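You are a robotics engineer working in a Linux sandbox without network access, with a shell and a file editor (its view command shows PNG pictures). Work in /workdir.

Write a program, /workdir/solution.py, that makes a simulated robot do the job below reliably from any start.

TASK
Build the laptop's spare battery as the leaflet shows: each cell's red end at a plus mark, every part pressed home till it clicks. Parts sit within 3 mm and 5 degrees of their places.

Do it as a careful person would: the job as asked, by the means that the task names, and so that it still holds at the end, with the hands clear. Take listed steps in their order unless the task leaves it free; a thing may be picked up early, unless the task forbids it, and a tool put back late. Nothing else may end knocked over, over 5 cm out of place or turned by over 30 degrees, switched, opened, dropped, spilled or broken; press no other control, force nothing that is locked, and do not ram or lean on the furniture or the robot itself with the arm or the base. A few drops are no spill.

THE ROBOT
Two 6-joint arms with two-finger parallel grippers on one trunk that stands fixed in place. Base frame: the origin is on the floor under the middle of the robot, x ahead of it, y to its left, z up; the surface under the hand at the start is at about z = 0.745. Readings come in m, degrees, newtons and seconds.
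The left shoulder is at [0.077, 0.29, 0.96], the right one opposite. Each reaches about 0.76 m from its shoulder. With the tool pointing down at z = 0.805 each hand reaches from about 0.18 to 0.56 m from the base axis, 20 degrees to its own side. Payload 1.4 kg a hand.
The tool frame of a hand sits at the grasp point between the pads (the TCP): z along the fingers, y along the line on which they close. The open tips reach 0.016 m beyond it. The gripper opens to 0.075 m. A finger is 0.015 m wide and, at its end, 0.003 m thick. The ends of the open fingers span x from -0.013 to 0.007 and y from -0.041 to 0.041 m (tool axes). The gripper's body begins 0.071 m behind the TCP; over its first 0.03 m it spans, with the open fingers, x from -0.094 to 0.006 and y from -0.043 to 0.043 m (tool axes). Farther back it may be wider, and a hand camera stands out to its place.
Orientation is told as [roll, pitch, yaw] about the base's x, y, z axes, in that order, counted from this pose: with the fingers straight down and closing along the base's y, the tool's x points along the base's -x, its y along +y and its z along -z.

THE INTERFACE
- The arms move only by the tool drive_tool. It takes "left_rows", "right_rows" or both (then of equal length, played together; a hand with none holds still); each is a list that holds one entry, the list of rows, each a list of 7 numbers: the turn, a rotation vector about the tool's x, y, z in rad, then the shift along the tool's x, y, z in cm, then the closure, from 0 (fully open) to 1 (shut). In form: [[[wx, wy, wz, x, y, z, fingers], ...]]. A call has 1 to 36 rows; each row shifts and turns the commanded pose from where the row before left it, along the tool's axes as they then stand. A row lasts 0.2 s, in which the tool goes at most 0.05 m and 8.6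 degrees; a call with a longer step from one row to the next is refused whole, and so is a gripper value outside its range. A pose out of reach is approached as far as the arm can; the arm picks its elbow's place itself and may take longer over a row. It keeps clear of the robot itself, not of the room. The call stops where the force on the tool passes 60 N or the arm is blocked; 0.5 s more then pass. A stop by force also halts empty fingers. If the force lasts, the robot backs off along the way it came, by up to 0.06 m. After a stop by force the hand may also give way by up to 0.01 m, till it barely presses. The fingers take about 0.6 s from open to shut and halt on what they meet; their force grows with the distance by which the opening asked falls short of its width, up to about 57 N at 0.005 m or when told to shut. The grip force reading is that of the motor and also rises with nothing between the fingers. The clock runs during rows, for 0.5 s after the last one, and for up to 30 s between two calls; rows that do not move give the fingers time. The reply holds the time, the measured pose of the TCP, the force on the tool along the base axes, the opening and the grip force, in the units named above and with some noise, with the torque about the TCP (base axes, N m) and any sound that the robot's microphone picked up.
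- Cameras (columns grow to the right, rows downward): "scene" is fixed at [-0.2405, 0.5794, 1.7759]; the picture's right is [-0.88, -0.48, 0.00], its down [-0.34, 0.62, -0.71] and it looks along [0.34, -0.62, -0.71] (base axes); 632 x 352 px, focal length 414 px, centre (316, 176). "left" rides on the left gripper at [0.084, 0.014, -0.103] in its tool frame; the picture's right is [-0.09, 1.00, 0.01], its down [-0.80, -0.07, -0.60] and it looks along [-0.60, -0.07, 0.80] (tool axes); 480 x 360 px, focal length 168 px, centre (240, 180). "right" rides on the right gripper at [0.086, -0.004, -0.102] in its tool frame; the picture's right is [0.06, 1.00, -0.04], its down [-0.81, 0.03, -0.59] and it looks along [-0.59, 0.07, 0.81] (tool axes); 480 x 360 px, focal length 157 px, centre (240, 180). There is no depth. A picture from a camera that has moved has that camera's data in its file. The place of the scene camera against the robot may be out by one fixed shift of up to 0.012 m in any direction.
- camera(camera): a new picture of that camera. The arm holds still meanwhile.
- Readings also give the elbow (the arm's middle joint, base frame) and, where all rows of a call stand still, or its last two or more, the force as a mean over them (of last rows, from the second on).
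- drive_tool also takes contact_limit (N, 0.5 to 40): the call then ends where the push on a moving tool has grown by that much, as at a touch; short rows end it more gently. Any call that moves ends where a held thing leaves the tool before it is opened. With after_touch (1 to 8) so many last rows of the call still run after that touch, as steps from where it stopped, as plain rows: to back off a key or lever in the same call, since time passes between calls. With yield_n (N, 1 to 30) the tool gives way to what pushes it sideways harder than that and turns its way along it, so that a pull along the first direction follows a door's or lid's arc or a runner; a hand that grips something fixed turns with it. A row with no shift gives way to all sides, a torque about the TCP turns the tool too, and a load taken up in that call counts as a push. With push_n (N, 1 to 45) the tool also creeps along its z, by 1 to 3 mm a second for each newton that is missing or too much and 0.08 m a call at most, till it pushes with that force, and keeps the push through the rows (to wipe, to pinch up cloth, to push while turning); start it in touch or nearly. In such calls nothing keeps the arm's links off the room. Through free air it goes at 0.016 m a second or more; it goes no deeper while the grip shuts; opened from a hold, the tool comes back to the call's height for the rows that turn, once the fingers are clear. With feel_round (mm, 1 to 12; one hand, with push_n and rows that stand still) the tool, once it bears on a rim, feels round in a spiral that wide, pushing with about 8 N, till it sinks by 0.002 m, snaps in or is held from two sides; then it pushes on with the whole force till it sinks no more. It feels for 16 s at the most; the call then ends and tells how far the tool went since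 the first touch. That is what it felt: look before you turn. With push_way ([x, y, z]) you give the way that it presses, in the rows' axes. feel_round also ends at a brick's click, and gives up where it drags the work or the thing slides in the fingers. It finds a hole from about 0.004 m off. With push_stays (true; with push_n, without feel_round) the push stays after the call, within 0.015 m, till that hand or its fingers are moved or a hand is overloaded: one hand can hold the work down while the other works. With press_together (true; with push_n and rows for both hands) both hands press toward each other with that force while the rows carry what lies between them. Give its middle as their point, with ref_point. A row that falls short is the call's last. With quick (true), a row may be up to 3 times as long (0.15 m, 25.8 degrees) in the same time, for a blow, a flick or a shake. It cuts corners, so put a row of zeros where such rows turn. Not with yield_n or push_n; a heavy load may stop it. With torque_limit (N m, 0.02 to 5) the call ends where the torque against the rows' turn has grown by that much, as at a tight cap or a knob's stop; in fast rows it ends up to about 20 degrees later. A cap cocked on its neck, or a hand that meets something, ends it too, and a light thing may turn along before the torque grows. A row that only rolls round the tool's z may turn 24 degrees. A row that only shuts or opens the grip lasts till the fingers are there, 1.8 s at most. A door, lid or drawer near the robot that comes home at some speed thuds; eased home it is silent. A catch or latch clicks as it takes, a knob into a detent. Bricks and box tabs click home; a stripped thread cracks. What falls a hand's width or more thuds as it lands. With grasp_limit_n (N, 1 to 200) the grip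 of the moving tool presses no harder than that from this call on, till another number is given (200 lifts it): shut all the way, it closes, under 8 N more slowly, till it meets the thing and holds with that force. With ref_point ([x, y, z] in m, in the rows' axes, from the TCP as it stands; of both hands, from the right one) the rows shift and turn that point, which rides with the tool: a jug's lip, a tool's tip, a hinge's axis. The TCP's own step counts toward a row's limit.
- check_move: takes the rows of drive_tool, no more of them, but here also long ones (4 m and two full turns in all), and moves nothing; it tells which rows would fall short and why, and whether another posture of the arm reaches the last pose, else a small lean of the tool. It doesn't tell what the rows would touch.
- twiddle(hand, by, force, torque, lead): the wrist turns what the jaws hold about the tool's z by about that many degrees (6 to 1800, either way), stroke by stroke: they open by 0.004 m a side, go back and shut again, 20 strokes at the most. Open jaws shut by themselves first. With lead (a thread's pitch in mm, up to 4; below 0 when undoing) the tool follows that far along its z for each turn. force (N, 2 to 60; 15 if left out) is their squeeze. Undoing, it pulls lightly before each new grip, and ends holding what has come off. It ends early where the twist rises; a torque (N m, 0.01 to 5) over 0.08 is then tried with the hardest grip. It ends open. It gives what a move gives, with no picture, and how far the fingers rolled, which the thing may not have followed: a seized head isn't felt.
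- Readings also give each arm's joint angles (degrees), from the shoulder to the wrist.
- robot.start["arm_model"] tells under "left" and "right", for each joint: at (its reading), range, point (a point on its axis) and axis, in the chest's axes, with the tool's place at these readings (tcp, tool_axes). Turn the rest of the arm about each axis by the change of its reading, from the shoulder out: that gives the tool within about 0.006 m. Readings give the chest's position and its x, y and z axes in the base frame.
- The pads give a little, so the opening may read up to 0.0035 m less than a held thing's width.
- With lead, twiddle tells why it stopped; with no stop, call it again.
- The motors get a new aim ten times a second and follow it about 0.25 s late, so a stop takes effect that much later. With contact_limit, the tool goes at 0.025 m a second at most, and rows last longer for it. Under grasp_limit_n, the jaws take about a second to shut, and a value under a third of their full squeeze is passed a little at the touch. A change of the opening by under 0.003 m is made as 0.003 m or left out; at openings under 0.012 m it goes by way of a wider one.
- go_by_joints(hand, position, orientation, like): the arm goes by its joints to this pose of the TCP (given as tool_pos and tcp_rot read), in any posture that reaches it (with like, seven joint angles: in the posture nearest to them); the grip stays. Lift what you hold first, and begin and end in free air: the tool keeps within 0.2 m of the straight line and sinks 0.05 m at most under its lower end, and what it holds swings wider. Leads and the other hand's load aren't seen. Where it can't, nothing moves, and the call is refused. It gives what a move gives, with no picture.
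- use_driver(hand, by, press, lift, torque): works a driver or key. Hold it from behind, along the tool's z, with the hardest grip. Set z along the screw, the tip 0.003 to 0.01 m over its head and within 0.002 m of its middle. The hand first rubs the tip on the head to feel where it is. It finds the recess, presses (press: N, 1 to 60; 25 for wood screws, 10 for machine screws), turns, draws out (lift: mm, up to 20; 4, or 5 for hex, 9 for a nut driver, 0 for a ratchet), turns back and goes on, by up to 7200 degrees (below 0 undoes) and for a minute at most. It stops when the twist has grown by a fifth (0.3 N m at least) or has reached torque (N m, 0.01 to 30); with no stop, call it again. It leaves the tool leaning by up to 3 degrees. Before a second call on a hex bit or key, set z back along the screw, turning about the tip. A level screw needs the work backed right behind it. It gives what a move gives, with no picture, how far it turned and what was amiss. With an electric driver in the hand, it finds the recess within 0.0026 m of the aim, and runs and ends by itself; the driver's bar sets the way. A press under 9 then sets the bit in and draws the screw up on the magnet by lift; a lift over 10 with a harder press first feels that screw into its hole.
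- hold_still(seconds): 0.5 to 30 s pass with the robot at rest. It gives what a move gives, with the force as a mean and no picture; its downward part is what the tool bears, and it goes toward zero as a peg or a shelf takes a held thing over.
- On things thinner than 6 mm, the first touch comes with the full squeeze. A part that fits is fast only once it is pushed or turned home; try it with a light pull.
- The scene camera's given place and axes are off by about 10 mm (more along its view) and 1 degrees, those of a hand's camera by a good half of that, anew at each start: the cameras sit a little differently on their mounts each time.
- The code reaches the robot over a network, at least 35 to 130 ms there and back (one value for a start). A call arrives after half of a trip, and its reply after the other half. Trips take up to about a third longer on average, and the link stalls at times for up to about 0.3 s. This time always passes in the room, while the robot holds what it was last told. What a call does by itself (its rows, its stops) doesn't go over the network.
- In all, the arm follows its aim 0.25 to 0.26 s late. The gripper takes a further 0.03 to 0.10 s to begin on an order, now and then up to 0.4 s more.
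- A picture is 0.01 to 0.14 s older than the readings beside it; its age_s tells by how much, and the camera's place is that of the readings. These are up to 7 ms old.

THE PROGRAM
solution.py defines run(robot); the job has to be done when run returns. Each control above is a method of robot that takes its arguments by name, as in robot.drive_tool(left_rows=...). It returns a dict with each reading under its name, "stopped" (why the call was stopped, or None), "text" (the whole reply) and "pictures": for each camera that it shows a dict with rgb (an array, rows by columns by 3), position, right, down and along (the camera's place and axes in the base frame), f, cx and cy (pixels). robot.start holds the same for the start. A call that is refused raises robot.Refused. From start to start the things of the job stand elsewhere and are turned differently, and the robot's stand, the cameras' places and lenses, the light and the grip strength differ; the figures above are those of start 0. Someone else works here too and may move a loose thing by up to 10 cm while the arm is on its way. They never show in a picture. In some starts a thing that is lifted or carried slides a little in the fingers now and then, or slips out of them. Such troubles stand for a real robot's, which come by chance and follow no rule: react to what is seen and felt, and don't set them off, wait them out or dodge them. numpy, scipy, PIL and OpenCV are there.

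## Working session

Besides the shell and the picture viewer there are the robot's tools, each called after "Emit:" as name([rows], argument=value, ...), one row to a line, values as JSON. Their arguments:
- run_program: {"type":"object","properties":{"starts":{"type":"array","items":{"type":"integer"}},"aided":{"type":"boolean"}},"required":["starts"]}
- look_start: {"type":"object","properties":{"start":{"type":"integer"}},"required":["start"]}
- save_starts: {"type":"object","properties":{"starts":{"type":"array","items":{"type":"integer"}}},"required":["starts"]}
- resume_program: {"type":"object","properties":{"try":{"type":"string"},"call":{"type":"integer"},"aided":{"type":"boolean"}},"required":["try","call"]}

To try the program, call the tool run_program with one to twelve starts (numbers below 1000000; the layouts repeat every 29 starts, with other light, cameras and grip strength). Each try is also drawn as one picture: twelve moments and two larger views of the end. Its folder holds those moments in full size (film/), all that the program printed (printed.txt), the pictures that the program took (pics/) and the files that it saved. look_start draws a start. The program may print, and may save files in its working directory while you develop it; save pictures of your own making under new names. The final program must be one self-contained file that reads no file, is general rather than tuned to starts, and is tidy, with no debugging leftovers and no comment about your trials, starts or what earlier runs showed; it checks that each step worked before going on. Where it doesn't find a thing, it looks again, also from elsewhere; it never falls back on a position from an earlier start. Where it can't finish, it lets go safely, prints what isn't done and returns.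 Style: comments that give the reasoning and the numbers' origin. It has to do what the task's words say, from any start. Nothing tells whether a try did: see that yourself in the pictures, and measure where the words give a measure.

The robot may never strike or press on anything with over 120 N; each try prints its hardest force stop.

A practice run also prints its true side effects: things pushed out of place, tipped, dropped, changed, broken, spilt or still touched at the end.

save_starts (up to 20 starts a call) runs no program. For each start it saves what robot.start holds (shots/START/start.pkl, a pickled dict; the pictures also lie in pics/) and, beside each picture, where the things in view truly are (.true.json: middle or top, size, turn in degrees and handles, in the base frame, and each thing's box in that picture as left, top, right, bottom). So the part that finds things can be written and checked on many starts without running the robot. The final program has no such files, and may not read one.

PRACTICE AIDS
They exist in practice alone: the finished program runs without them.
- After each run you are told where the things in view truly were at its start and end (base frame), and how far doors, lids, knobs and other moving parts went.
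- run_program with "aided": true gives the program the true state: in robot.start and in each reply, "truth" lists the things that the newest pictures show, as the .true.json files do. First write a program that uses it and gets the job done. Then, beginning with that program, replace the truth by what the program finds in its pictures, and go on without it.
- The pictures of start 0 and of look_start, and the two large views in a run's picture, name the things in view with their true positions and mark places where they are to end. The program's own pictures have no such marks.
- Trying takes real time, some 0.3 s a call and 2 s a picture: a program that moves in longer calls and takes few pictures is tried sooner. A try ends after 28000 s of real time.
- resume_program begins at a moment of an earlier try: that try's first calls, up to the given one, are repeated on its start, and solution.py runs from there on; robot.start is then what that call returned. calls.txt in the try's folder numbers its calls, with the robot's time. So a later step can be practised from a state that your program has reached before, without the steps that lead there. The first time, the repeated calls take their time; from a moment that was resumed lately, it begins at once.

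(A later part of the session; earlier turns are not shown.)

```bash
cd /workdir && cat src/10_geometry.py src/20_shapes.py src/30_vision.py
```

```text
"""Builds the six-cell laptop battery: two rows of cells, guard board, connector, lid.

The pockets leave about 0.5 mm of play, while the hands lie millimetres and degrees from where
they are read.  So the program first calibrates both arms against what the hand cameras see, then
places every part by fitting its outline and the shell's in one picture, and leaves the last
fraction of a millimetre to touch.  A part counts as done when it has clicked and is seen seated.

Poses are 4 x 4 matrices in the base frame, in metres and radians; shapes are given in mm.
"""
import contextlib
import copy
import functools
import itertools

import cv2
import numpy as np
from scipy.spatial import ConvexHull
from scipy.spatial.transform import Rotation

MM = 1e-3
DEG = np.pi / 180
X, Y, Z = np.eye(3)
norm = np.linalg.norm


class Trouble(Exception):
    """A step did not work out."""


# ---------------------------------------------------------------- geometry

def skew(v):
    return np.array([[0, -v[2], v[1]], [v[2], 0, -v[0]], [-v[1], v[0], 0]])


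def frame(axes, origin):
    pose = np.eye(4)
    pose[:3, :3], pose[:3, 3] = axes, origin
    return pose


def shift(by):
    return frame(np.eye(3), by)


def turn(vector):
    """The turn by a rotation vector, as a pose."""
    angle, k = norm(vector) + 1e-12, skew(vector)
    return frame(np.eye(3) + np.sin(angle) / angle * k + (1 - np.cos(angle)) / angle**2 * k @ k, 0)


def inverse(pose):
    return frame(pose[:3, :3].T, -pose[:3, :3].T @ pose[:3, 3])


def carry(pose, points):
    return np.asarray(points) @ pose[:3, :3].T + pose[:3, 3]


def turned(pose, vector):
    """The pose turned about its own origin by a rotation vector in base axes."""
    return frame(turn(vector)[:3, :3] @ pose[:3, :3], pose[:3, 3])


def stepped(pose, step):
    """The pose after a small step (turn, then shift) in its own axes."""
    return pose @ frame(turn(step[:3])[:3, :3], step[3:])


def step_between(a, b):
    change = inverse(a) @ b
    return np.r_[Rotation.from_matrix(change[:3, :3]).as_rotvec(), change[:3, 3]]


def straight(start, end, angle, length):
    """Poses on the way to the end, no farther apart than that angle and length."""
    step = step_between(start, end)
    count = int(max(norm(step[:3]) / angle, norm(step[3:]) / length)) + 1
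    return [stepped(start, step * (n + 1) / count) for n in range(count)]


def adjoint(pose):
    """Takes a small step in the pose's axes to the same motion in its parent's."""
    axes = pose[:3, :3]
    return np.block([[axes, np.zeros((3, 3))], [skew(pose[:3, 3]) @ axes, axes]])


def doubt(pose, degrees, millimetres, axes=np.eye(4)):
    """Covariance of a step of the pose, from standard deviations about and along the given axes."""
    root = np.kron(np.eye(2), pose[:3, :3].T @ axes[:3, :3])
    root = root * np.r_[np.ones(3) * degrees * DEG, np.ones(3) * millimetres * MM]
    return root @ root.T


def heading(vector):
    return np.arctan2(vector[1], vector[0])


def wrapped(angle):
    return (angle + np.pi) % (2 * np.pi) - np.pi


def apart(a, b):
    """Level distance between two poses."""
    return norm(a[:2, 3] - b[:2, 3])


def raised(pose, millimetres):
    return shift(Z * millimetres * MM) @ pose


FINGERS_DOWN = frame(np.diag([-1, 1, -1]), 0)  # the tool at roll = pitch = yaw = 0


# ---------------------------------------------------------------- shapes
# All sizes were measured in close-up pictures and hold for a shell 248 mm long.  The whole kit
# is larger or smaller by one common factor, which the calibration finds.

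# Each material has a key: the direction in RGB along which it stands out from those listed
# before it.  Keys of coloured materials nearly sum to zero, so shadows hardly affect them.  The
# can mirrors the room and may have any colour.
GROUND, CAN, BLACK, FINGER, TAB, WHITE, CREAM, SLOT, GREEN, GOLD, PURPLE, RED = range(12)
KEYS = np.array([(0, 0, 0), (0, 0, 0), (-.6, -1, -.75), (-1, -1, -1), (1, 1, 1), (1, 1, 1),
                 (1, .2, .3), (-1, -1, -1), (-1, 1, -.8), (1, -.5, 0), (.5, -1, .6), (1, -.6, -.6)])
KEYS /= norm(KEYS, axis=1, keepdims=True) + 1e-12

TAB_X = -122.6 + 69.2 * np.arange(4)  # the contact tabs; a cell lies between two of them
ROW_Y = 12.57


def block(xs, ys, zs, material):
    return np.array(list(itertools.product(xs, ys, zs)), float), material


def about(middle, half):
    return middle - half, middle + half


def rod(sections, material):
    angles = np.arange(24) * 15 * DEG
    return np.array([(x, radius * np.cos(a), radius * np.sin(a)) for x, radius in sections for a in angles]), material


def cell_bays():
    """Middles of the cells' bays in the shell, in the leaflet's order: the far row comes first."""
    return [((a + b) / 2, y) for y in (ROW_Y, -ROW_Y) for a, b in zip(TAB_X, TAB_X[1:])]


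def shell_solids(plus_ends=(1,) * 6):
    """Origin under its middle, x toward the connector.  plus_ends: where each bay's plus mark is."""
    wall, across, end = (0, 11), (-24, 24), TAB_X[3]
    black = [((-124, 124), (-24.9, 24.9), (0, 2.4)), ((-124, end), (-3.15, 3.15), wall),
             ((105.2, 107.7), across, wall), ((86.4, 105.2), (-20.4, 20.4), (0, 5.5)),
             ((122.6, 124), (-11.4, 11.4), (0, 4.7))]
    black += [(about(x, 1.5), across, wall) for x in TAB_X]
    for xs, inner in (((-124, end), 22), ((end, 107.7), 20.4), ((107.7, 124), 11.4)):
        black += [(xs, (side * inner, side * 24.9), wall) for side in (1, -1)]
    solids = [block(*sizes, BLACK) for sizes in black]
    for x, y in itertools.product(TAB_X, (ROW_Y, -ROW_Y)):  # a tab's sides mirror the dark floor
        solids += [block(about(x, 1.5), about(y, 6), (11, 15.4), BLACK), block(about(x, 1.6), about(y, 6), (15.4, 16.2), TAB)]
    for (x, y), way in zip(cell_bays(), plus_ends):
        solids += [block(about(x + 24 * way, 6.2), about(y, 1.5), (2, 2.45), RED),
                   block(about(x + 24 * way, 1.5), about(y, 6.2), (2, 2.45), RED),
                   block(about(x - 25 * way, 5.2), about(y, 1.5), (2, 2.45), WHITE)]
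    return solids


def cell_solids():
    """The parts have their origins in their middles, and the shell's axes once they are seated."""
    return [rod([(-32.1, 8.1), (-32, 8.1)], GROUND),  # the bare minus end mirrors the board
            rod([(-32, 8.1), (-31.3, 9.1), (22.3, 9.1)], PURPLE), rod([(22.3, 9.1), (32.6, 9.1)], RED)]


def guard_solids():
    pads = [block(about(x, 1.3), about(y, 1.3), (-6, -5.6), GOLD) for x, y in ((-2, 14.6), (1.7, 15.8), (3, 10.8))]
    return [block((-8.95, 8.95), (-20, 20), (-7.3, -5.65), GREEN), block((-6, 6), (-9.8, 9.8), (-5.65, 7.1), CAN), *pads]


def connector_solids():
    slots = [block((1, 7.2), about(y, .5), (-3, 8.9), SLOT) for y in 3 * np.arange(-2.5, 3)]
    return [block((-7.15, 7.15), (-11, 11), (-8.85, 8.85), CREAM), *slots]


def lid_solids():
    arrow = [(x, y, z) for x, y in ((99.3, 9.4), (99.3, -9.4), (118.4, 0)) for z in (8, 8.8)]
    return [block((-126.75, 126.75), (-27.65, 27.65), (-8.7, 8.7), BLACK),
            block((-86, 25.8), (-18.5, 18.5), (8, 8.8), WHITE), (np.array(arrow), WHITE)]


TIP = 16 * MM  # from the TCP to the fingertips
# Sections of a finger in tool axes: z, x of the edge toward the camera, thickness, x of the other edge.
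FINGER_SECTIONS = [(16, 4.1, 1.8, -4.1), (12.6, 8.1, 2, -7.5), (3.6, 6.8, 4.6, -15.7), (-8.4, 6.2, 6.9, -23.4),
                   (-22.4, 7.8, 10.8, -32.3), (-36.4, 7.1, 17.5, -41.2), (-50.4, 7.4, 23, -49.6)]


def finger_solids(opening):
    solids = []
    for side in (1, -1):
        rings = [[(near + 1, 0, z), (near, thick, z), (far + 1, 1.5, z), (far, 0, z)]
                 for z, near, thick, far in FINGER_SECTIONS]
        rings = (np.array(rings) + Y * opening / MM / 2) * (1, side, 1)
        solids += [(np.vstack(pair), FINGER) for pair in zip(rings, rings[1:])]
    return solids


class Shape:
    """A union of convex solids, with sample points every `gap` mm along their edges."""

    def __init__(self, solids, scale=1., gap=1.):
        self.solids, points, along, normals = [], [], [], []
        for corners, material in solids:
            hull = ConvexHull(corners)
            planes = hull.equations.round(5) + 0.
            self.solids.append((np.unique(planes, axis=0) * (1, 1, 1, scale * MM), corners * scale * MM, material))
            for (i, k), j in np.ndenumerate(hull.neighbors):
                a, b = corners[np.delete(hull.simplices[i], k)]
                if j > i and planes[i, :3] @ planes[j, :3] < .9999 and norm(b - a) > 1.5:
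                    count = max(1, int(norm(b - a) / gap))
                    points += [a + (b - a) * (n + .5) / count for n in range(count)]
                    along += [(b - a) / norm(b - a)] * count
                    normals += [planes[[i, j], :3]] * count
        self.points, self.along, self.normals = np.array(points) * scale * MM, np.array(along), np.array(normals)
        self.low, self.high = self.points.min(0), self.points.max(0)
        self.corners = np.array(list(itertools.product(*zip(self.low, self.high))))
        self.scale, self.gap = scale, gap * MM

    def distance(self, points):
        """About how far the nearest of the points (in the shape's frame) lies outside."""
        return min((points @ planes[:, :3].T + planes[:, 3]).max(1).min() for planes, _, _ in self.solids)


# ---------------------------------------------------------------- fitting shapes to pictures

class View:
    """One picture of a hand camera, with the arm's state when it was taken."""

    def __init__(self, arm, picture):
        self.arm, self.joints, self.play = arm, arm.joints, arm.play
        self.rgb, self.focal = picture['rgb'].astype('f4'), picture['f']
        self.centre = np.array([picture['cx'], picture['cy']]) - .5
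        self.fingers = Shape(finger_solids(arm.opening))
        self.place()

    def place(self):
        """Take the poses of tool and camera from the arm's present calibration."""
        self.tool = self.arm.model.true_pose(self.joints, self.play)
        self.camera = self.tool @ self.arm.model.mount
        self.inward = inverse(self.camera)

    def pixels(self, points):
        seen = carry(self.inward, points)
        return seen[..., :2] / np.maximum(seen[..., 2:], MM) * self.focal + self.centre

    def rays(self, pixels):
        """Base directions through the pixels, of unit depth."""
        return (pixels - self.centre) / self.focal @ self.camera[:3, :2].T + self.camera[:3, 2]

    def inside(self, pixels):
        return (abs(pixels - self.centre) < self.centre - 4).all(-1)

    def colours(self, pixels, image=None):
        """Interpolated colours at a 2-D array of pixels."""
        return cv2.remap(self.rgb if image is None else image, pixels.astype('f4'), None,
                         cv2.INTER_LINEAR, borderMode=cv2.BORDER_REPLICATE)

    def trace(self, scene, pixels):
        """Depth, material, normal and owner of what the pixels show of the (shape, pose) list."""
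        flat = pixels.reshape(-1, 2)
        rays, (columns, rows) = self.rays(flat), flat.T.copy()
        depth, normal = np.full(len(flat), 9.), np.zeros((len(flat), 3))
        material, owner = np.full(len(flat), GROUND), np.full(len(flat), -1)
        for number, (shape, pose) in enumerate([*scene, (self.fingers, self.tool)]):
            eye = carry(inverse(pose), self.camera[:3, 3])
            for planes, corners, stuff in shape.solids:
                box = self.pixels(carry(pose, corners))
                low, high = box.min(0), box.max(0)
                i = np.flatnonzero((columns > low[0]) & (columns < high[0]) & (rows > low[1]) & (rows < high[1]))
                if len(i):
                    normals = planes[:, :3] @ pose[:3, :3].T
                    slope = rays[i] @ normals.T + 1e-12
                    meets = -(planes[:, :3] @ eye + planes[:, 3]) / slope
                    entries = np.where(slope < 0, meets, 0)
                    entry = entries.max(1)
                    hit = (entry > 0) & (entry < np.minimum(np.where(slope > 0, meets, 9).min(1), depth[i]))
                    i = i[hit]
                    depth[i], material[i], owner[i] = entry[hit], stuff, number
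                    normal[i] = normals[entries[hit].argmax(1)]
        return [a.reshape(pixels.shape[:-1] + a.shape[1:]) for a in (depth, material, normal, owner)]


class Outline:
    """The edge points of a shape that a view should show, and how the colour changes across each."""

    def __init__(self, view, shape, pose, others=()):
        self.view, self.pose = view, pose
        eye = carry(inverse(pose), view.camera[:3, 3])
        facing = np.einsum('nkj,nj->nk', shape.normals, eye - shape.points) > 0
        smooth = (shape.normals[:, 0] * shape.normals[:, 1]).sum(1) > .9
        pixels = view.pixels(carry(pose, shape.points))
        keep = facing.any(1) & ~(smooth & facing.all(1)) & view.inside(pixels)
        points, pixels = shape.points[keep], pixels[keep]
        along = view.pixels(carry(pose, points + shape.along[keep] * shape.gap)) - pixels
        spacing = norm(along, axis=1) + 1e-9
        across = along[:, ::-1] * (-1, 1) / spacing[:, None]

        # An edge is of use if nothing hides it and no edge as strong runs within 1.5 px of it.
        probes = pixels + np.array([-1.5, -.15, .15, 1.5])[:, None, None] * across
        depth, material, normal, owner = view.trace([(shape, pose), *others], probes)
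        before, after = material[1], material[2]
        step = (np.diff(view.rays(probes) * depth[..., None], axis=0) * normal[1:]).sum(2)
        folded = (normal[1:] * normal[:-1]).sum(2) < .7
        rank = np.where(material[1:] != material[:-1], 1 + (np.maximum(material[1:], material[:-1]) >= GREEN),
                        (folded | (abs(step) > MM)) & np.isin(material[1:], (BLACK, CAN, CREAM)))
        keep = (rank[1] > np.maximum(rank[0], rank[2])) & (owner[1:3] == 0).any(0)
        keep &= depth[1:3].min(0) > carry(view.inward @ pose, points)[:, 2] - 3 * MM
        lesser, greater = np.minimum(before, after), np.maximum(before, after)
        keep &= (lesser != BLACK) | (greater != FINGER)

        # The dark green is brighter than black, and a pocket's floor is darker than its rim.  A fold
        # may go either way, as the light falls.
        change = KEYS[greater] + .6 * KEYS[WHITE] * ((lesser == BLACK) & (greater == GREEN))[:, None]
        change *= np.sign(after - before)[:, None]
        rim = (before == after) & ~folded[1]
        change[rim] = KEYS[WHITE] * np.sign(step[1, rim, None])
        self.points, self.pixels, self.across, self.change = points[keep], pixels[keep], across[keep], change[keep]
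        self.weight = np.minimum(1, spacing[keep])  # no more than one vote to a pixel
        self.signed = self.change.any(1)
        self.usable = self.weight.sum() > 12

    def contrast(self, before, after):
        """How much pairs of colours (..., point, RGB) differ as expected: in levels, and for their brightness."""
        levels = np.where(self.signed, ((after - before) * self.change).sum(-1), .6 * norm(after - before, axis=-1))
        return levels, levels * 160 / ((after + before).mean(-1) + 30)

    def scores(self, steps):
        """How well the picture bears the outline out after each of the steps, up to 1."""
        moved = self.points @ Rotation.from_rotvec(steps[:, :3]).as_matrix().transpose(0, 2, 1) + steps[:, None, 3:]
        pixels = self.view.pixels(carry(self.pose, moved))
        strength = self.contrast(*[self.view.colours(pixels + side * self.across) for side in (-1.5, 1.5)])[1]
        return strength / (abs(strength) + 15) @ self.weight / self.weight.sum()

    def thin_out(self, count):
        keep = np.random.default_rng(0).permutation(len(self.points))[:count]
        for name in ('points', 'pixels', 'across', 'change', 'weight', 'signed'):
            setattr(self, name, getattr(self, name)[keep])

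    def edges(self, reach):
        """The picture's edge within `reach` px of each point, to a fraction of a pixel, and its weight."""
        offsets = np.arange(-reach - 1.5, reach + 1.6, .5)
        line = self.pixels + offsets[:, None, None] * self.across
        profile = np.mean([self.view.colours(line + k * self.across[:, ::-1] * (1, -1)) for k in (-.8, 0, .8)], 0)
        slope, strength = self.contrast((profile[1:-3] + profile[:-4]) / 2, (profile[4:] + profile[3:-1]) / 2)
        left, peak, right, strength, offsets = slope[:-2], slope[1:-1], slope[2:], strength[1:-1], offsets[3:-3]
        merit = (peak > left) * (peak >= right) * (strength > 3) * np.sqrt(abs(strength))
        merit = merit * np.exp(-.7 * (offsets[:, None] / reach)**2)
        best = merit.argmax(0), np.arange(len(self.points))
        left, peak, right = left[best], peak[best], right[best]
        offset = offsets[best[0]] + np.clip(.25 * (left - right) / np.minimum(left - 2 * peak + right, -1e-6), -1, 1)
        weight = np.clip(strength[best] / 20, 0, 1) * (merit[best] > 0) * self.weight
        return self.pixels + offset[:, None] * self.across, weight


def seek(view, shape, pose, cov, others=(), tries=1500):
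    """Coarse match: sample poses from the doubt, then ever closer round the best.  Gives (score, pose)."""
    outline = Outline(view, shape, pose, others)
    if not outline.usable:
        return 0, pose
    outline.thin_out(160)
    random, root, best = np.random.default_rng(0), np.linalg.cholesky(cov), np.zeros((1, 6))
    for width, count in ((1, tries), (.35, tries // 3), (.15, tries // 4), (.06, tries // 6)):
        draws = np.vstack([best, best[np.arange(count) % len(best)] + width * random.normal(size=(count, 6))])
        scores = outline.scores(draws @ root.T) - .002 * (draws**2).sum(1)
        best = draws[np.argsort(-scores)[:6]]
    return scores.max(), stepped(pose, root @ best[0])


class Fit:
    """Fine match: the pose that lays the outline on the picture's edges, given a guess and its doubt.

    `share` is the part of the outline that was found, `information` what the picture alone tells.
    """

    EDGE_ERROR = 1.2  # px; edges are found to 0.3 px, but some 15 neighbours share each error

    def __init__(self, view, shape, guess, cov, others=(), first=None, reaches=(4, 3, 2, 1.5)):
        self.pose = guess if first is None else first
        self.share, self.cov, self.information = 0, cov, np.zeros((6, 6))
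        trust = np.linalg.inv(cov)
        for reach in reaches:
            outline = Outline(view, shape, self.pose, others)
            if not outline.usable:
                return
            edges, weight = outline.edges(reach)
            for _ in range(4):
                local = view.inward @ self.pose
                seen = carry(local, outline.points)
                miss = ((edges - view.pixels(carry(self.pose, outline.points))) * outline.across).sum(1)
                pull = np.c_[outline.across, -(outline.across * seen[:, :2]).sum(1) / seen[:, 2]]
                pull = pull * view.focal / seen[:, 2:] @ local[:3, :3]
                slope = np.c_[np.cross(outline.points, pull), pull]
                weighted = slope.T * weight / (1 + (miss / (.3 * reach))**2) / self.EDGE_ERROR**2
                self.information = weighted @ slope
                self.cov = np.linalg.inv(self.information + trust)
                self.pose = stepped(self.pose, self.cov @ (weighted @ miss + trust @ step_between(self.pose, guess)))
        self.share = outline.weight[(weight > 0) & (abs(miss) < .8)].sum() / outline.weight.sum()


def marks_match(view, shape, pose, mark, base, others=()):
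    """Correlation of the picture with the marks (slots, pads, label) that the pose puts on the base material."""
    box = view.pixels(carry(pose, shape.corners))
    low, high = np.clip([box.min(0), box.max(0) + 1], 0, 2 * view.centre).astype(int)
    if (high - low).min() < 4:
        return 0
    step = max(.5, norm(high - low) / 200)
    fine = np.dstack(np.meshgrid(*[np.arange(a, b, step) for a, b in zip(low, high)]))
    _, material, normal, owner = view.trace([(shape, pose), *others], fine)
    expected = cv2.GaussianBlur(((material == mark) & (owner == 0)).astype('f4'), (0, 0), 1.5)
    both = np.dstack([expected, np.log(view.colours(fine) + 15) @ KEYS[mark]])
    pairs = [np.zeros((1, 2))]
    for axis in range(3):  # each face has its own brightness, and shadows: take out the local mean
        face = (abs(normal @ pose[:3, :3]).argmax(2) == axis) & np.isin(material, (mark, base)) & (owner == 0)
        face = cv2.morphologyEx(face.astype('f4'), cv2.MORPH_CLOSE, np.ones((3, 3)))
        face = cv2.erode(face, np.ones((5, 5)), borderValue=0) > 0
        total = cv2.GaussianBlur(np.dstack([both, face]) * face[..., None], (0, 0), norm(face.shape) / 10)[face]
        pairs.append(both[face] - total[:, :2] / total[:, 2:])
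    expected, seen = np.vstack(pairs).T
    return expected @ seen / (norm(expected) + .5) / (norm(seen) + 1e-6)
```

```bash
cd /workdir && cat src/40_model.py src/60_find.py; cat dev/aid.py dev/wrap.py
```

```text
# ---------------------------------------------------------------- arm model and calibration

class ArmModel:
    """Kinematics of one arm (lengths and ranges from its arm_model), with the errors of its readings."""

    LIMITS = np.array([(-148, 173), (-88, 118), (35, 175), (-88, 88), (2, 178), (-118, 118)]) * DEG
    UPPER_ARM, FOREARM, ELBOW_KINK = .264, np.hypot(.06, .245), np.arctan2(.06, .245)
    STIFFNESS = np.array([80, 80, 80, 10, 10, 10])  # N m per radian, from forces read against deflections
    MOST_LEAD = 28 * DEG  # with a joint about 30 degrees behind its aim, the arm counts as blocked
    # The unknown errors: the camera's mount (turn, shift), the joints' zeros, the sag of joints 2
    # to 6 per metre of the hand's overhang, and the play in joint 1.  Their usual values and spreads:
    USUAL = np.r_[np.zeros(12), 1.3, 0, 7, 9, 4, -.1] * DEG
    SPREAD = np.r_[[.4 * DEG] * 3, 3 * MM, 3 * MM, 6 * MM,
                   np.array([1, .5, .5, 2.5, 2.5, 2.5, .8, .7, 2.5, 2.5, 3, .07]) * DEG]

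    def __init__(self, sign, told_mount):
        self.sign, self.told_mount, self.errors = sign, told_mount, self.USUAL.copy()
        self.base = np.array([.06, .3 * sign, .96])
        self.pivots = self.base + [(0, 0, 0), (.02, 0, 0), (.02, 0, .264), (-.04, 0, .509), (-.04, 0, .583), (-.04, 0, .583)]
        self.axes = np.array([-sign * Z, Y, Y, Y, -sign * X, Y])
        self.tool = frame(np.c_[X, sign * Z, -sign * Y], self.base + (.004, -.1664 * sign, .583))

    @property
    def mount(self):
        return stepped(self.told_mount, self.errors[:6])

    def forward(self, joints):
        """The tool's pose, and each joint's screw axis in the base frame."""
        pose, screws = np.eye(4), []
        for pivot, axis, angle in zip(self.pivots, self.axes, joints):
            way = pose[:3, :3] @ axis
            screws.append([*way, *skew(carry(pose, pivot)) @ way])
            link = turn(axis * angle)
            link[:3, 3] = pivot - link[:3, :3] @ pivot
            pose = pose @ link
        return pose @ self.tool, np.array(screws).T

    def backward(self, pose):
        """The joint angles for a tool pose, elbow up; out of reach they lie beyond the limits."""
        wrist = carry(pose, (-.044, 0, -.1664)) - self.base
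        swing = heading(wrist)
        x, y, z = (turn(-swing * Z) @ pose)[:3, :3].T
        pitch = np.arctan2(z[0], z[2]) % (2 * np.pi)
        fifth = np.array([np.cos(pitch), 0, -np.sin(pitch)])  # the axis of joint 5
        out, up = norm(wrist[:2]) - .02 - .074 * np.sin(pitch), wrist[2] - .074 * np.cos(pitch)
        a, b = self.UPPER_ARM, self.FOREARM
        bend = np.arccos(np.clip((out**2 + up**2 - a**2 - b**2) / (2 * a * b), -1, 1))
        shoulder = np.arctan2(out, up) - np.arctan2(b * np.sin(bend), a + b * np.cos(bend))
        elbow = bend + self.ELBOW_KINK
        return np.array([-self.sign * swing, shoulder, elbow, pitch - shoulder - elbow,
                         np.arccos(np.clip(-self.sign * z[1], -1, 1)), np.arctan2(self.sign * y @ fifth, x @ fifth)])

    def within_limits(self, pose):
        return self.forward(np.clip(self.backward(pose), *self.LIMITS.T))[0]

    def torques(self, joints, point, force):
        """The torque that a force at a point of the tool has on each joint."""
        pose, screws = self.forward(joints)
        return (np.cross(screws[:3].T, carry(pose, point)) + screws[3:].T) @ force

    def lead(self, joints, force):
        """How far ahead each soft joint has to be aimed for the fingertips to press with that force."""
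        return self.torques(joints, TIP * Z, force) / self.STIFFNESS

    def hardest_push(self, pose):
        return self.MOST_LEAD / abs(self.lead(self.backward(pose), -Z)).max()

    def error_terms(self, joints, play):
        """How each joint's true angle depends on the errors other than the mount's."""
        overhang = self.torques(joints, (-.034, 0, -.123), -Z)  # about the middle of the hand's mass
        return np.c_[np.eye(6), np.diag(overhang)[:, 1:], np.eye(6)[0] * play]

    def true_pose(self, joints, play):
        return self.forward(joints + self.error_terms(joints, play) @ self.errors[6:])[0]

    def reading_for(self, pose):
        """Where the tool has to be read to be truly at the pose."""
        joints = self.backward(pose)
        return self.forward(joints - self.error_terms(joints - self.errors[6:12], 0) @ self.errors[6:])[0]

    def margin(self, pose):
        """Degrees left to the nearest joint limit."""
        joints = self.backward(pose) - self.errors[6:12]
        return np.minimum(joints - self.LIMITS[:, 0], self.LIMITS[:, 1] - joints).min() / DEG

    def camera_slopes(self, view):
        """The motion of the view's camera, in the base frame, for a unit of each error."""
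        terms = self.error_terms(view.joints, view.play)
        return np.c_[adjoint(view.camera), self.forward(view.joints + terms @ self.errors[6:])[1] @ terms]


class Calibration:
    """Least squares over both arms' errors, the kit's scale, the board's height and the things seen.

    A thing at rest has to come out at the same place from whichever side and posture it is seen.
    """

    def __init__(self, models):
        self.models, self.scale, self.board = models, 1., .757  # the board is 12 mm thick, the table at 0.745
        self.sightings, self.finger_fits = [], {}

    def add(self, view, thing, fit):
        local = view.inward @ fit.pose
        local[:3, 3] /= thing.shape.scale
        self.sightings.append((view, thing, local, fit.information))

    def add_fingers(self, view, fit):
        self.finger_fits[view.arm.model] = view.inward @ fit.pose, fit.information

    def equations(self):
        """Yields (miss, its weight, its slopes by unknown, whether it may be plain wrong)."""
        yield np.array([self.scale - 1]), np.eye(1) / .05**2, {'scale': np.eye(1)}, False
        yield np.array([self.board - .757]), np.eye(1) / .01**2, {'board': np.eye(1)}, False
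        for model in self.models:
            yield model.errors - model.USUAL, np.diag(model.SPREAD**-2), {model: np.eye(18)}, False
        for model, (local, information) in self.finger_fits.items():
            slopes = {model: np.c_[adjoint(model.mount), np.zeros((6, 12))]}
            loose = np.linalg.inv(information + np.eye(6)) + doubt(np.eye(4), .3, .1)
            yield step_between(np.eye(4), model.mount @ local), np.linalg.inv(loose), slopes, False
        for view, thing, local, information in self.sightings:
            seen = view.camera @ frame(local[:3, :3], local[:3, 3] * self.scale)
            by_arm = adjoint(inverse(thing.pose)) @ view.arm.model.camera_slopes(view)
            slopes = {view.arm.model: by_arm, thing: -np.eye(6),
                      'scale': np.r_[0, 0, 0, local[:3, :3].T @ local[:3, 3]][:, None]}
            jitter = by_arm[:, 6:12] * .06 * DEG  # what the model leaves unexplained in each joint
            loose = np.linalg.inv(information + np.eye(6)) + jitter @ jitter.T
            yield step_between(thing.pose, seen), np.linalg.inv(loose), slopes, True
        for thing in self.things():  # most things lie level on the board, a few on its rails
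            up, foot = thing.pose[2, :3], thing.shape.low[2] / thing.shape.scale
            yield up[:2], np.eye(2) / (.3 * DEG)**2, {thing: np.c_[skew(up)[:2], np.zeros((2, 3))]}, True
            slopes = {thing: np.r_[0, 0, 0, up][None], 'board': -np.eye(1), 'scale': np.eye(1) * foot}
            spread = (4 if thing.kind == 'shell' else .4) * MM
            yield np.array([thing.pose[2, 3] + foot * self.scale - self.board]), np.eye(1) / spread**2, slopes, True

    def things(self):
        return list(dict.fromkeys(thing for _, thing, _, _ in self.sightings))

    def solve(self, rounds=3):
        sizes = {'scale': 1, 'board': 1, **{model: 18 for model in self.models}, **{t: 6 for t in self.things()}}
        ends = np.cumsum(list(sizes.values()))
        where = {key: slice(end - size, end) for (key, size), end in zip(sizes.items(), ends)}
        for _ in range(rounds):
            normal, pull = np.zeros((ends[-1], ends[-1])), np.zeros(ends[-1])
            for miss, weight, slopes, fallible in self.equations():
                slope = np.zeros((len(miss), ends[-1]))
                for key, part in slopes.items():
                    slope[:, where[key]] = part
                weight = weight / (1 + fallible * (miss @ weight @ miss) / (3 * len(miss)))
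                normal += slope.T @ weight @ slope
                pull -= slope.T @ weight @ miss
            step = np.linalg.solve(normal, pull)
            self.scale += step[0]
            self.board += step[1]
            for model in self.models:
                model.errors += step[where[model]]
            for thing in self.things():
                thing.pose = stepped(thing.pose, step[where[thing]])
            for view in {view for view, _, _, _ in self.sightings}:
                view.place()


# ---------------------------------------------------------------- finding things

SOLIDS = {'shell': shell_solids, 'cell': cell_solids, 'guard board': guard_solids,
          'connector': connector_solids, 'lid': lid_solids}


# The marks that tell which way round each kind lies, and the material that they are on.
MARKS = {'shell': (RED, BLACK), 'cell': (RED, PURPLE), 'guard board': (GOLD, GREEN),
         'connector': (SLOT, CREAM), 'lid': (WHITE, BLACK)}
# The directions in each part that can point up when it lies at rest; on its side, the guard
# board leans on the edge of its can.
UPS = {'cell': [Z], 'lid': [Z], 'connector': [Z, X, -X, Y, -Y, -Z],
       'guard board': [Z, .974 * X - .225 * Z, -.974 * X - .225 * Z, -Z]}


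class Thing:
    """A part of the kit, with its believed pose and the doubt about that."""

    def __init__(self, kind, shape, pose, cov=None):
        self.kind, self.shape, self.pose = kind, shape, pose
        self.cov = doubt(pose, (1, 1, 3), 3) if cov is None else cov

    def resting(self, up, place, yaw):
        """Its pose when it lies on a level surface at the place, with that direction up."""
        side = X if abs(up[1]) > .5 else Y
        pose = turn(yaw * Z) @ frame([np.cross(side, up), side, up], 0)
        return shift(place - Z * carry(pose, self.shape.points)[:, 2].min()) @ pose


def features(view):
    """Per pixel: log green, log red, how purple, red and green it is, and 1 where no finger hides it."""
    logs = np.log(view.rgb + 8)
    red, green, blue = (logs - .5 * np.median(logs[::4, ::4], (0, 1))).transpose(2, 0, 1)  # halves the colour cast
    hues = [np.minimum(red, blue) - green - .05, red - np.maximum(green, blue) - .4, green - np.maximum(red, blue)]
    free = np.ones(view.rgb.shape[:2], 'f4')
    for _, corners, _ in view.fingers.solids:
        cv2.fillConvexPoly(free, cv2.convexHull(view.pixels(carry(view.tool, corners)).astype('i4')), 0)
    free[int(view.pixels(carry(view.tool, -.04 * Z))[1]):] = 0
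    free = cv2.erode(free, np.ones((7, 7)))
    return np.dstack([green, red, *np.clip(np.array(hues) * [[[5]], [[3]], [[1.5]]], 0, 1), free]).astype('f4') * free[..., None]


LIGHT, WARM, PURPLISH, REDDISH, GREENISH = range(5)


def shell_likeness(mean):
    body = mean(LIGHT, (-120, 120), (-22, 22))
    sides = np.minimum(mean(LIGHT, (-120, 120), (30, 46)), mean(LIGHT, (-120, 120), (-46, -30)))
    ends = np.fmin(mean(LIGHT, (132, 150), (-22, 22)), mean(LIGHT, (-150, -132), (-22, 22)))
    return .7 * sides + .3 * ends - body + sum(mean(hue, (-120, 120), (-22, 22)) for hue in (REDDISH, PURPLISH))


def lid_likeness(mean):
    label, plain = mean(WARM, (-84, 24), (-16, 16)), mean(WARM, (32, 96), (-24, 24))
    rims = np.fmax(mean(WARM, (-84, 24), (20, 26)), mean(WARM, (-84, 24), (-26, -20)))
    sides = np.fmin(mean(LIGHT, (32, 120), (38, 50)), mean(LIGHT, (32, 120), (-50, -38)))
    dark = np.fmax(np.maximum(plain, rims), mean(WARM, (-122, -92), (-24, 24)))
    return label - dark + .5 * (sides - mean(LIGHT, (32, 96), (-24, 24)))


def cell_likeness(mean):
    body = np.minimum(mean(PURPLISH, (-30, -5), (-7, 7)), mean(PURPLISH, (-5, 20), (-7, 7)))
    beside = mean(PURPLISH, (-30, 20), (12, 16)) + mean(PURPLISH, (-30, 20), (-16, -12))
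    return body * (.4 + .6 * mean(REDDISH, (24, 32), (-6, 6))) - .15 * beside


def spot_likeness(feature, half, away):
    def likeness(mean):
        near = -half, half
        around = [mean(feature, *box) for far in (about(away, 4), about(-away, 4)) for box in ((near, far), (far, near))]
        return mean(feature, near, near) - np.fmax.reduce(around)
    return likeness


# For each kind: its likeness in a top view, the least that counts, mm to a pixel, the headings
# tried, and the height over the board (mm) at which its look is sharpest.
LOOKS = {'shell': (shell_likeness, .15, 4, range(0, 180, 4), 9),
         'lid': (lid_likeness, .3, 3, range(0, 360, 5), 18),
         'cell': (cell_likeness, .2, 2.5, range(0, 360, 10), 10),
         'guard board': (spot_likeness(GREENISH, 3, 19), .1, 2, (0,), 2),
         'connector': (spot_likeness(WARM, 7, 24), .1, 2, (0,), 10)}


def sweep(view, kind, board, scale):
    """Likely places of a kind of thing in a top view of the picture, the best first, as level poses."""
    likeness, least, pixel, headings, height = LOOKS[kind]
    image, found = features(view), []
    line = np.arange(-.36, .36, pixel * MM * scale, dtype='f4')
    grid = np.dstack([*np.meshgrid(line, line), np.zeros((len(line),) * 2, 'f4')])
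    ahead = view.camera[:3, 3] + .15 * view.camera[:3, 2]
    for angle in headings:
        plane = shift([*ahead[:2], board + height * MM * scale]) @ turn(angle * DEG * Z)
        pixels = view.pixels(carry(plane, grid))
        top = np.dstack([view.colours(pixels, half) for half in np.split(image, 2, 2)]) * view.inside(pixels)[..., None]

        def mean(feature, xs, ys):
            """The feature's mean over a rectangle (mm) laid at each spot; NaN if it's mostly unseen."""
            size = [max(1, round((b - a) / pixel)) | 1 for a, b in (xs, ys)]
            total, seen = cv2.blur(top[..., feature], size), cv2.blur(top[..., 5], size)
            return np.roll(total / np.where(seen > .5, seen, np.nan), [-round(sum(s) / 2 / pixel) for s in (ys, xs)], (0, 1))

        score = np.nan_to_num(likeness(mean))
        for spot in np.argwhere((score > least) & (score == cv2.dilate(score, np.ones((7, 7))))):
            found.append((score[tuple(spot)], plane @ shift(grid[tuple(spot)])))
    places = []
    for _, pose in sorted(found, key=lambda item: -item[0])[:400]:
        if all(apart(pose, other) > (.05 if kind in ('shell', 'lid') else .016) for other in places):
            places.append(pose)
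    return places




# ======== aided helpers
import pickle
NAMES = {'battery cell': 'cell', 'guard board': 'guard board', 'battery connector': 'connector', 'battery lid': 'lid', 'battery shell': 'shell'}
U = np.repeat([DEG, MM], 3)
ROBOT = None
def note(*a):
    print(*[np.array2string(x.round(1) + 0., separator=' ') if isinstance(x, np.ndarray) else round(float(x), 2) if isinstance(x, (float, np.floating)) else x for x in a])
def true_of(kind, near):
    T = [t for t in ROBOT.last.get('truth', []) if NAMES.get(t['name']) == kind]
    return min(T, key=lambda t: norm(np.array(t['centre']) - near[:3, 3])) if T else None
def tell(job, thing, local):
    sh = ROBOT and true_of('shell', job.shell.pose)
    if not sh: return ''
    W = shift(np.array(sh['centre']) - Z * 8.75 * job.unit) @ turn(sh['yaw'] * DEG * Z) @ local
    t = true_of(thing.kind, W)
    if not t: return ''
    return 'TRUE %s yaw %d tilt %d sh %d %d' % ((carry(inverse(W), t['centre']) / MM).round(1), t['yaw'] - sh['yaw'], t['tilt'], sh['centre'][2] * 1000, sh['tilt'])
class _P(pickle.Pickler):
    def persistent_id(s, o):
        if o is ROBOT and o is not None: return 'ROBOT'
        return o.__name__ if isinstance(o, type) and globals().get(o.__name__) is o else None
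class _UP(pickle.Unpickler):
    def persistent_load(s, n): return globals()[n]
JOB = None
def checkpoint(job):
    global JOB; JOB = job
    s = job.calibration.sightings
    if job.seated: job.calibration.sightings = []
    _P(open('state%d.pkl' % ROBOT.n, 'wb')).dump(job)
    job.calibration.sightings = s
    return 'call %d t %d' % (ROBOT.n, ROBOT.last.get('time', 0))
def restore(f): return _UP(open(f, 'rb') if isinstance(f, str) else f).load()


# ======== development wrapper
import pickle, time, traceback, builtins
np.set_printoptions(suppress=True, linewidth=200)
_LOG = []
_show = builtins.print
def print(*a, **k): _show(*a, **k, file=open('log.txt', 'a'))
class _Proxy:
    def __init__(s, r): s.r = r; s.start = r.start; s.Refused = r.Refused; s.n = 0; s.last = r.start; _LOG.append(('start', {}, r.start))
    def __getattr__(s, name):
        def call(**k):
            r = getattr(s.r, name)(**k); s.n += 1; _LOG.append((name, k, r)); s.last = r
            ex = [l for l in r['text'].split('\n') if l and not l.startswith(('left_', 'right_', 'time', 'chest', 'stops so far')) and 'allow a turn' not in l]
            if ex and name != 'camera': print('   [%d]' % s.n, ex)
            return r
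        return call
_look = Arm.look
def _look2(s):
    v = _look(s); v.n = s.robot.n; _LOG.append(('view', dict(n=v.n, side=s.side, joints=v.joints, play=v.play, opening=s.opening, errors=s.model.errors.copy()), None)); return v
Arm.look = _look2
_fit = Fit.__init__
def _fit2(s, view, shape, guess, cov, others=(), *a, **k):
    _fit(s, view, shape, guess, cov, others, *a, **k)
    _LOG.append(('fit', dict(n=getattr(view, 'n', -1), size=(shape.high - shape.low) / shape.scale, scale=shape.scale, guess=guess, cov=cov, pose=s.pose, share=s.share, camera=view.camera, tool=view.tool, others=[((o.high - o.low) / o.scale, p) for o, p in others]), None))
Fit.__init__ = _fit2
_run = globals().get('experiment', run)
def run(robot):
    global ROBOT
    t = time.process_time(); ROBOT = _Proxy(robot)
    try: _run(ROBOT)
    except Exception: print('\n'.join(l for l in traceback.format_exc().split('\n') if '^^' not in l)[-600:]); _show(traceback.format_exc()[-120:])
    finally: pickle.dump(_LOG, open('log.pkl', 'wb')); print('cpu', round(time.process_time() - t), JOB and checkpoint(JOB))
```

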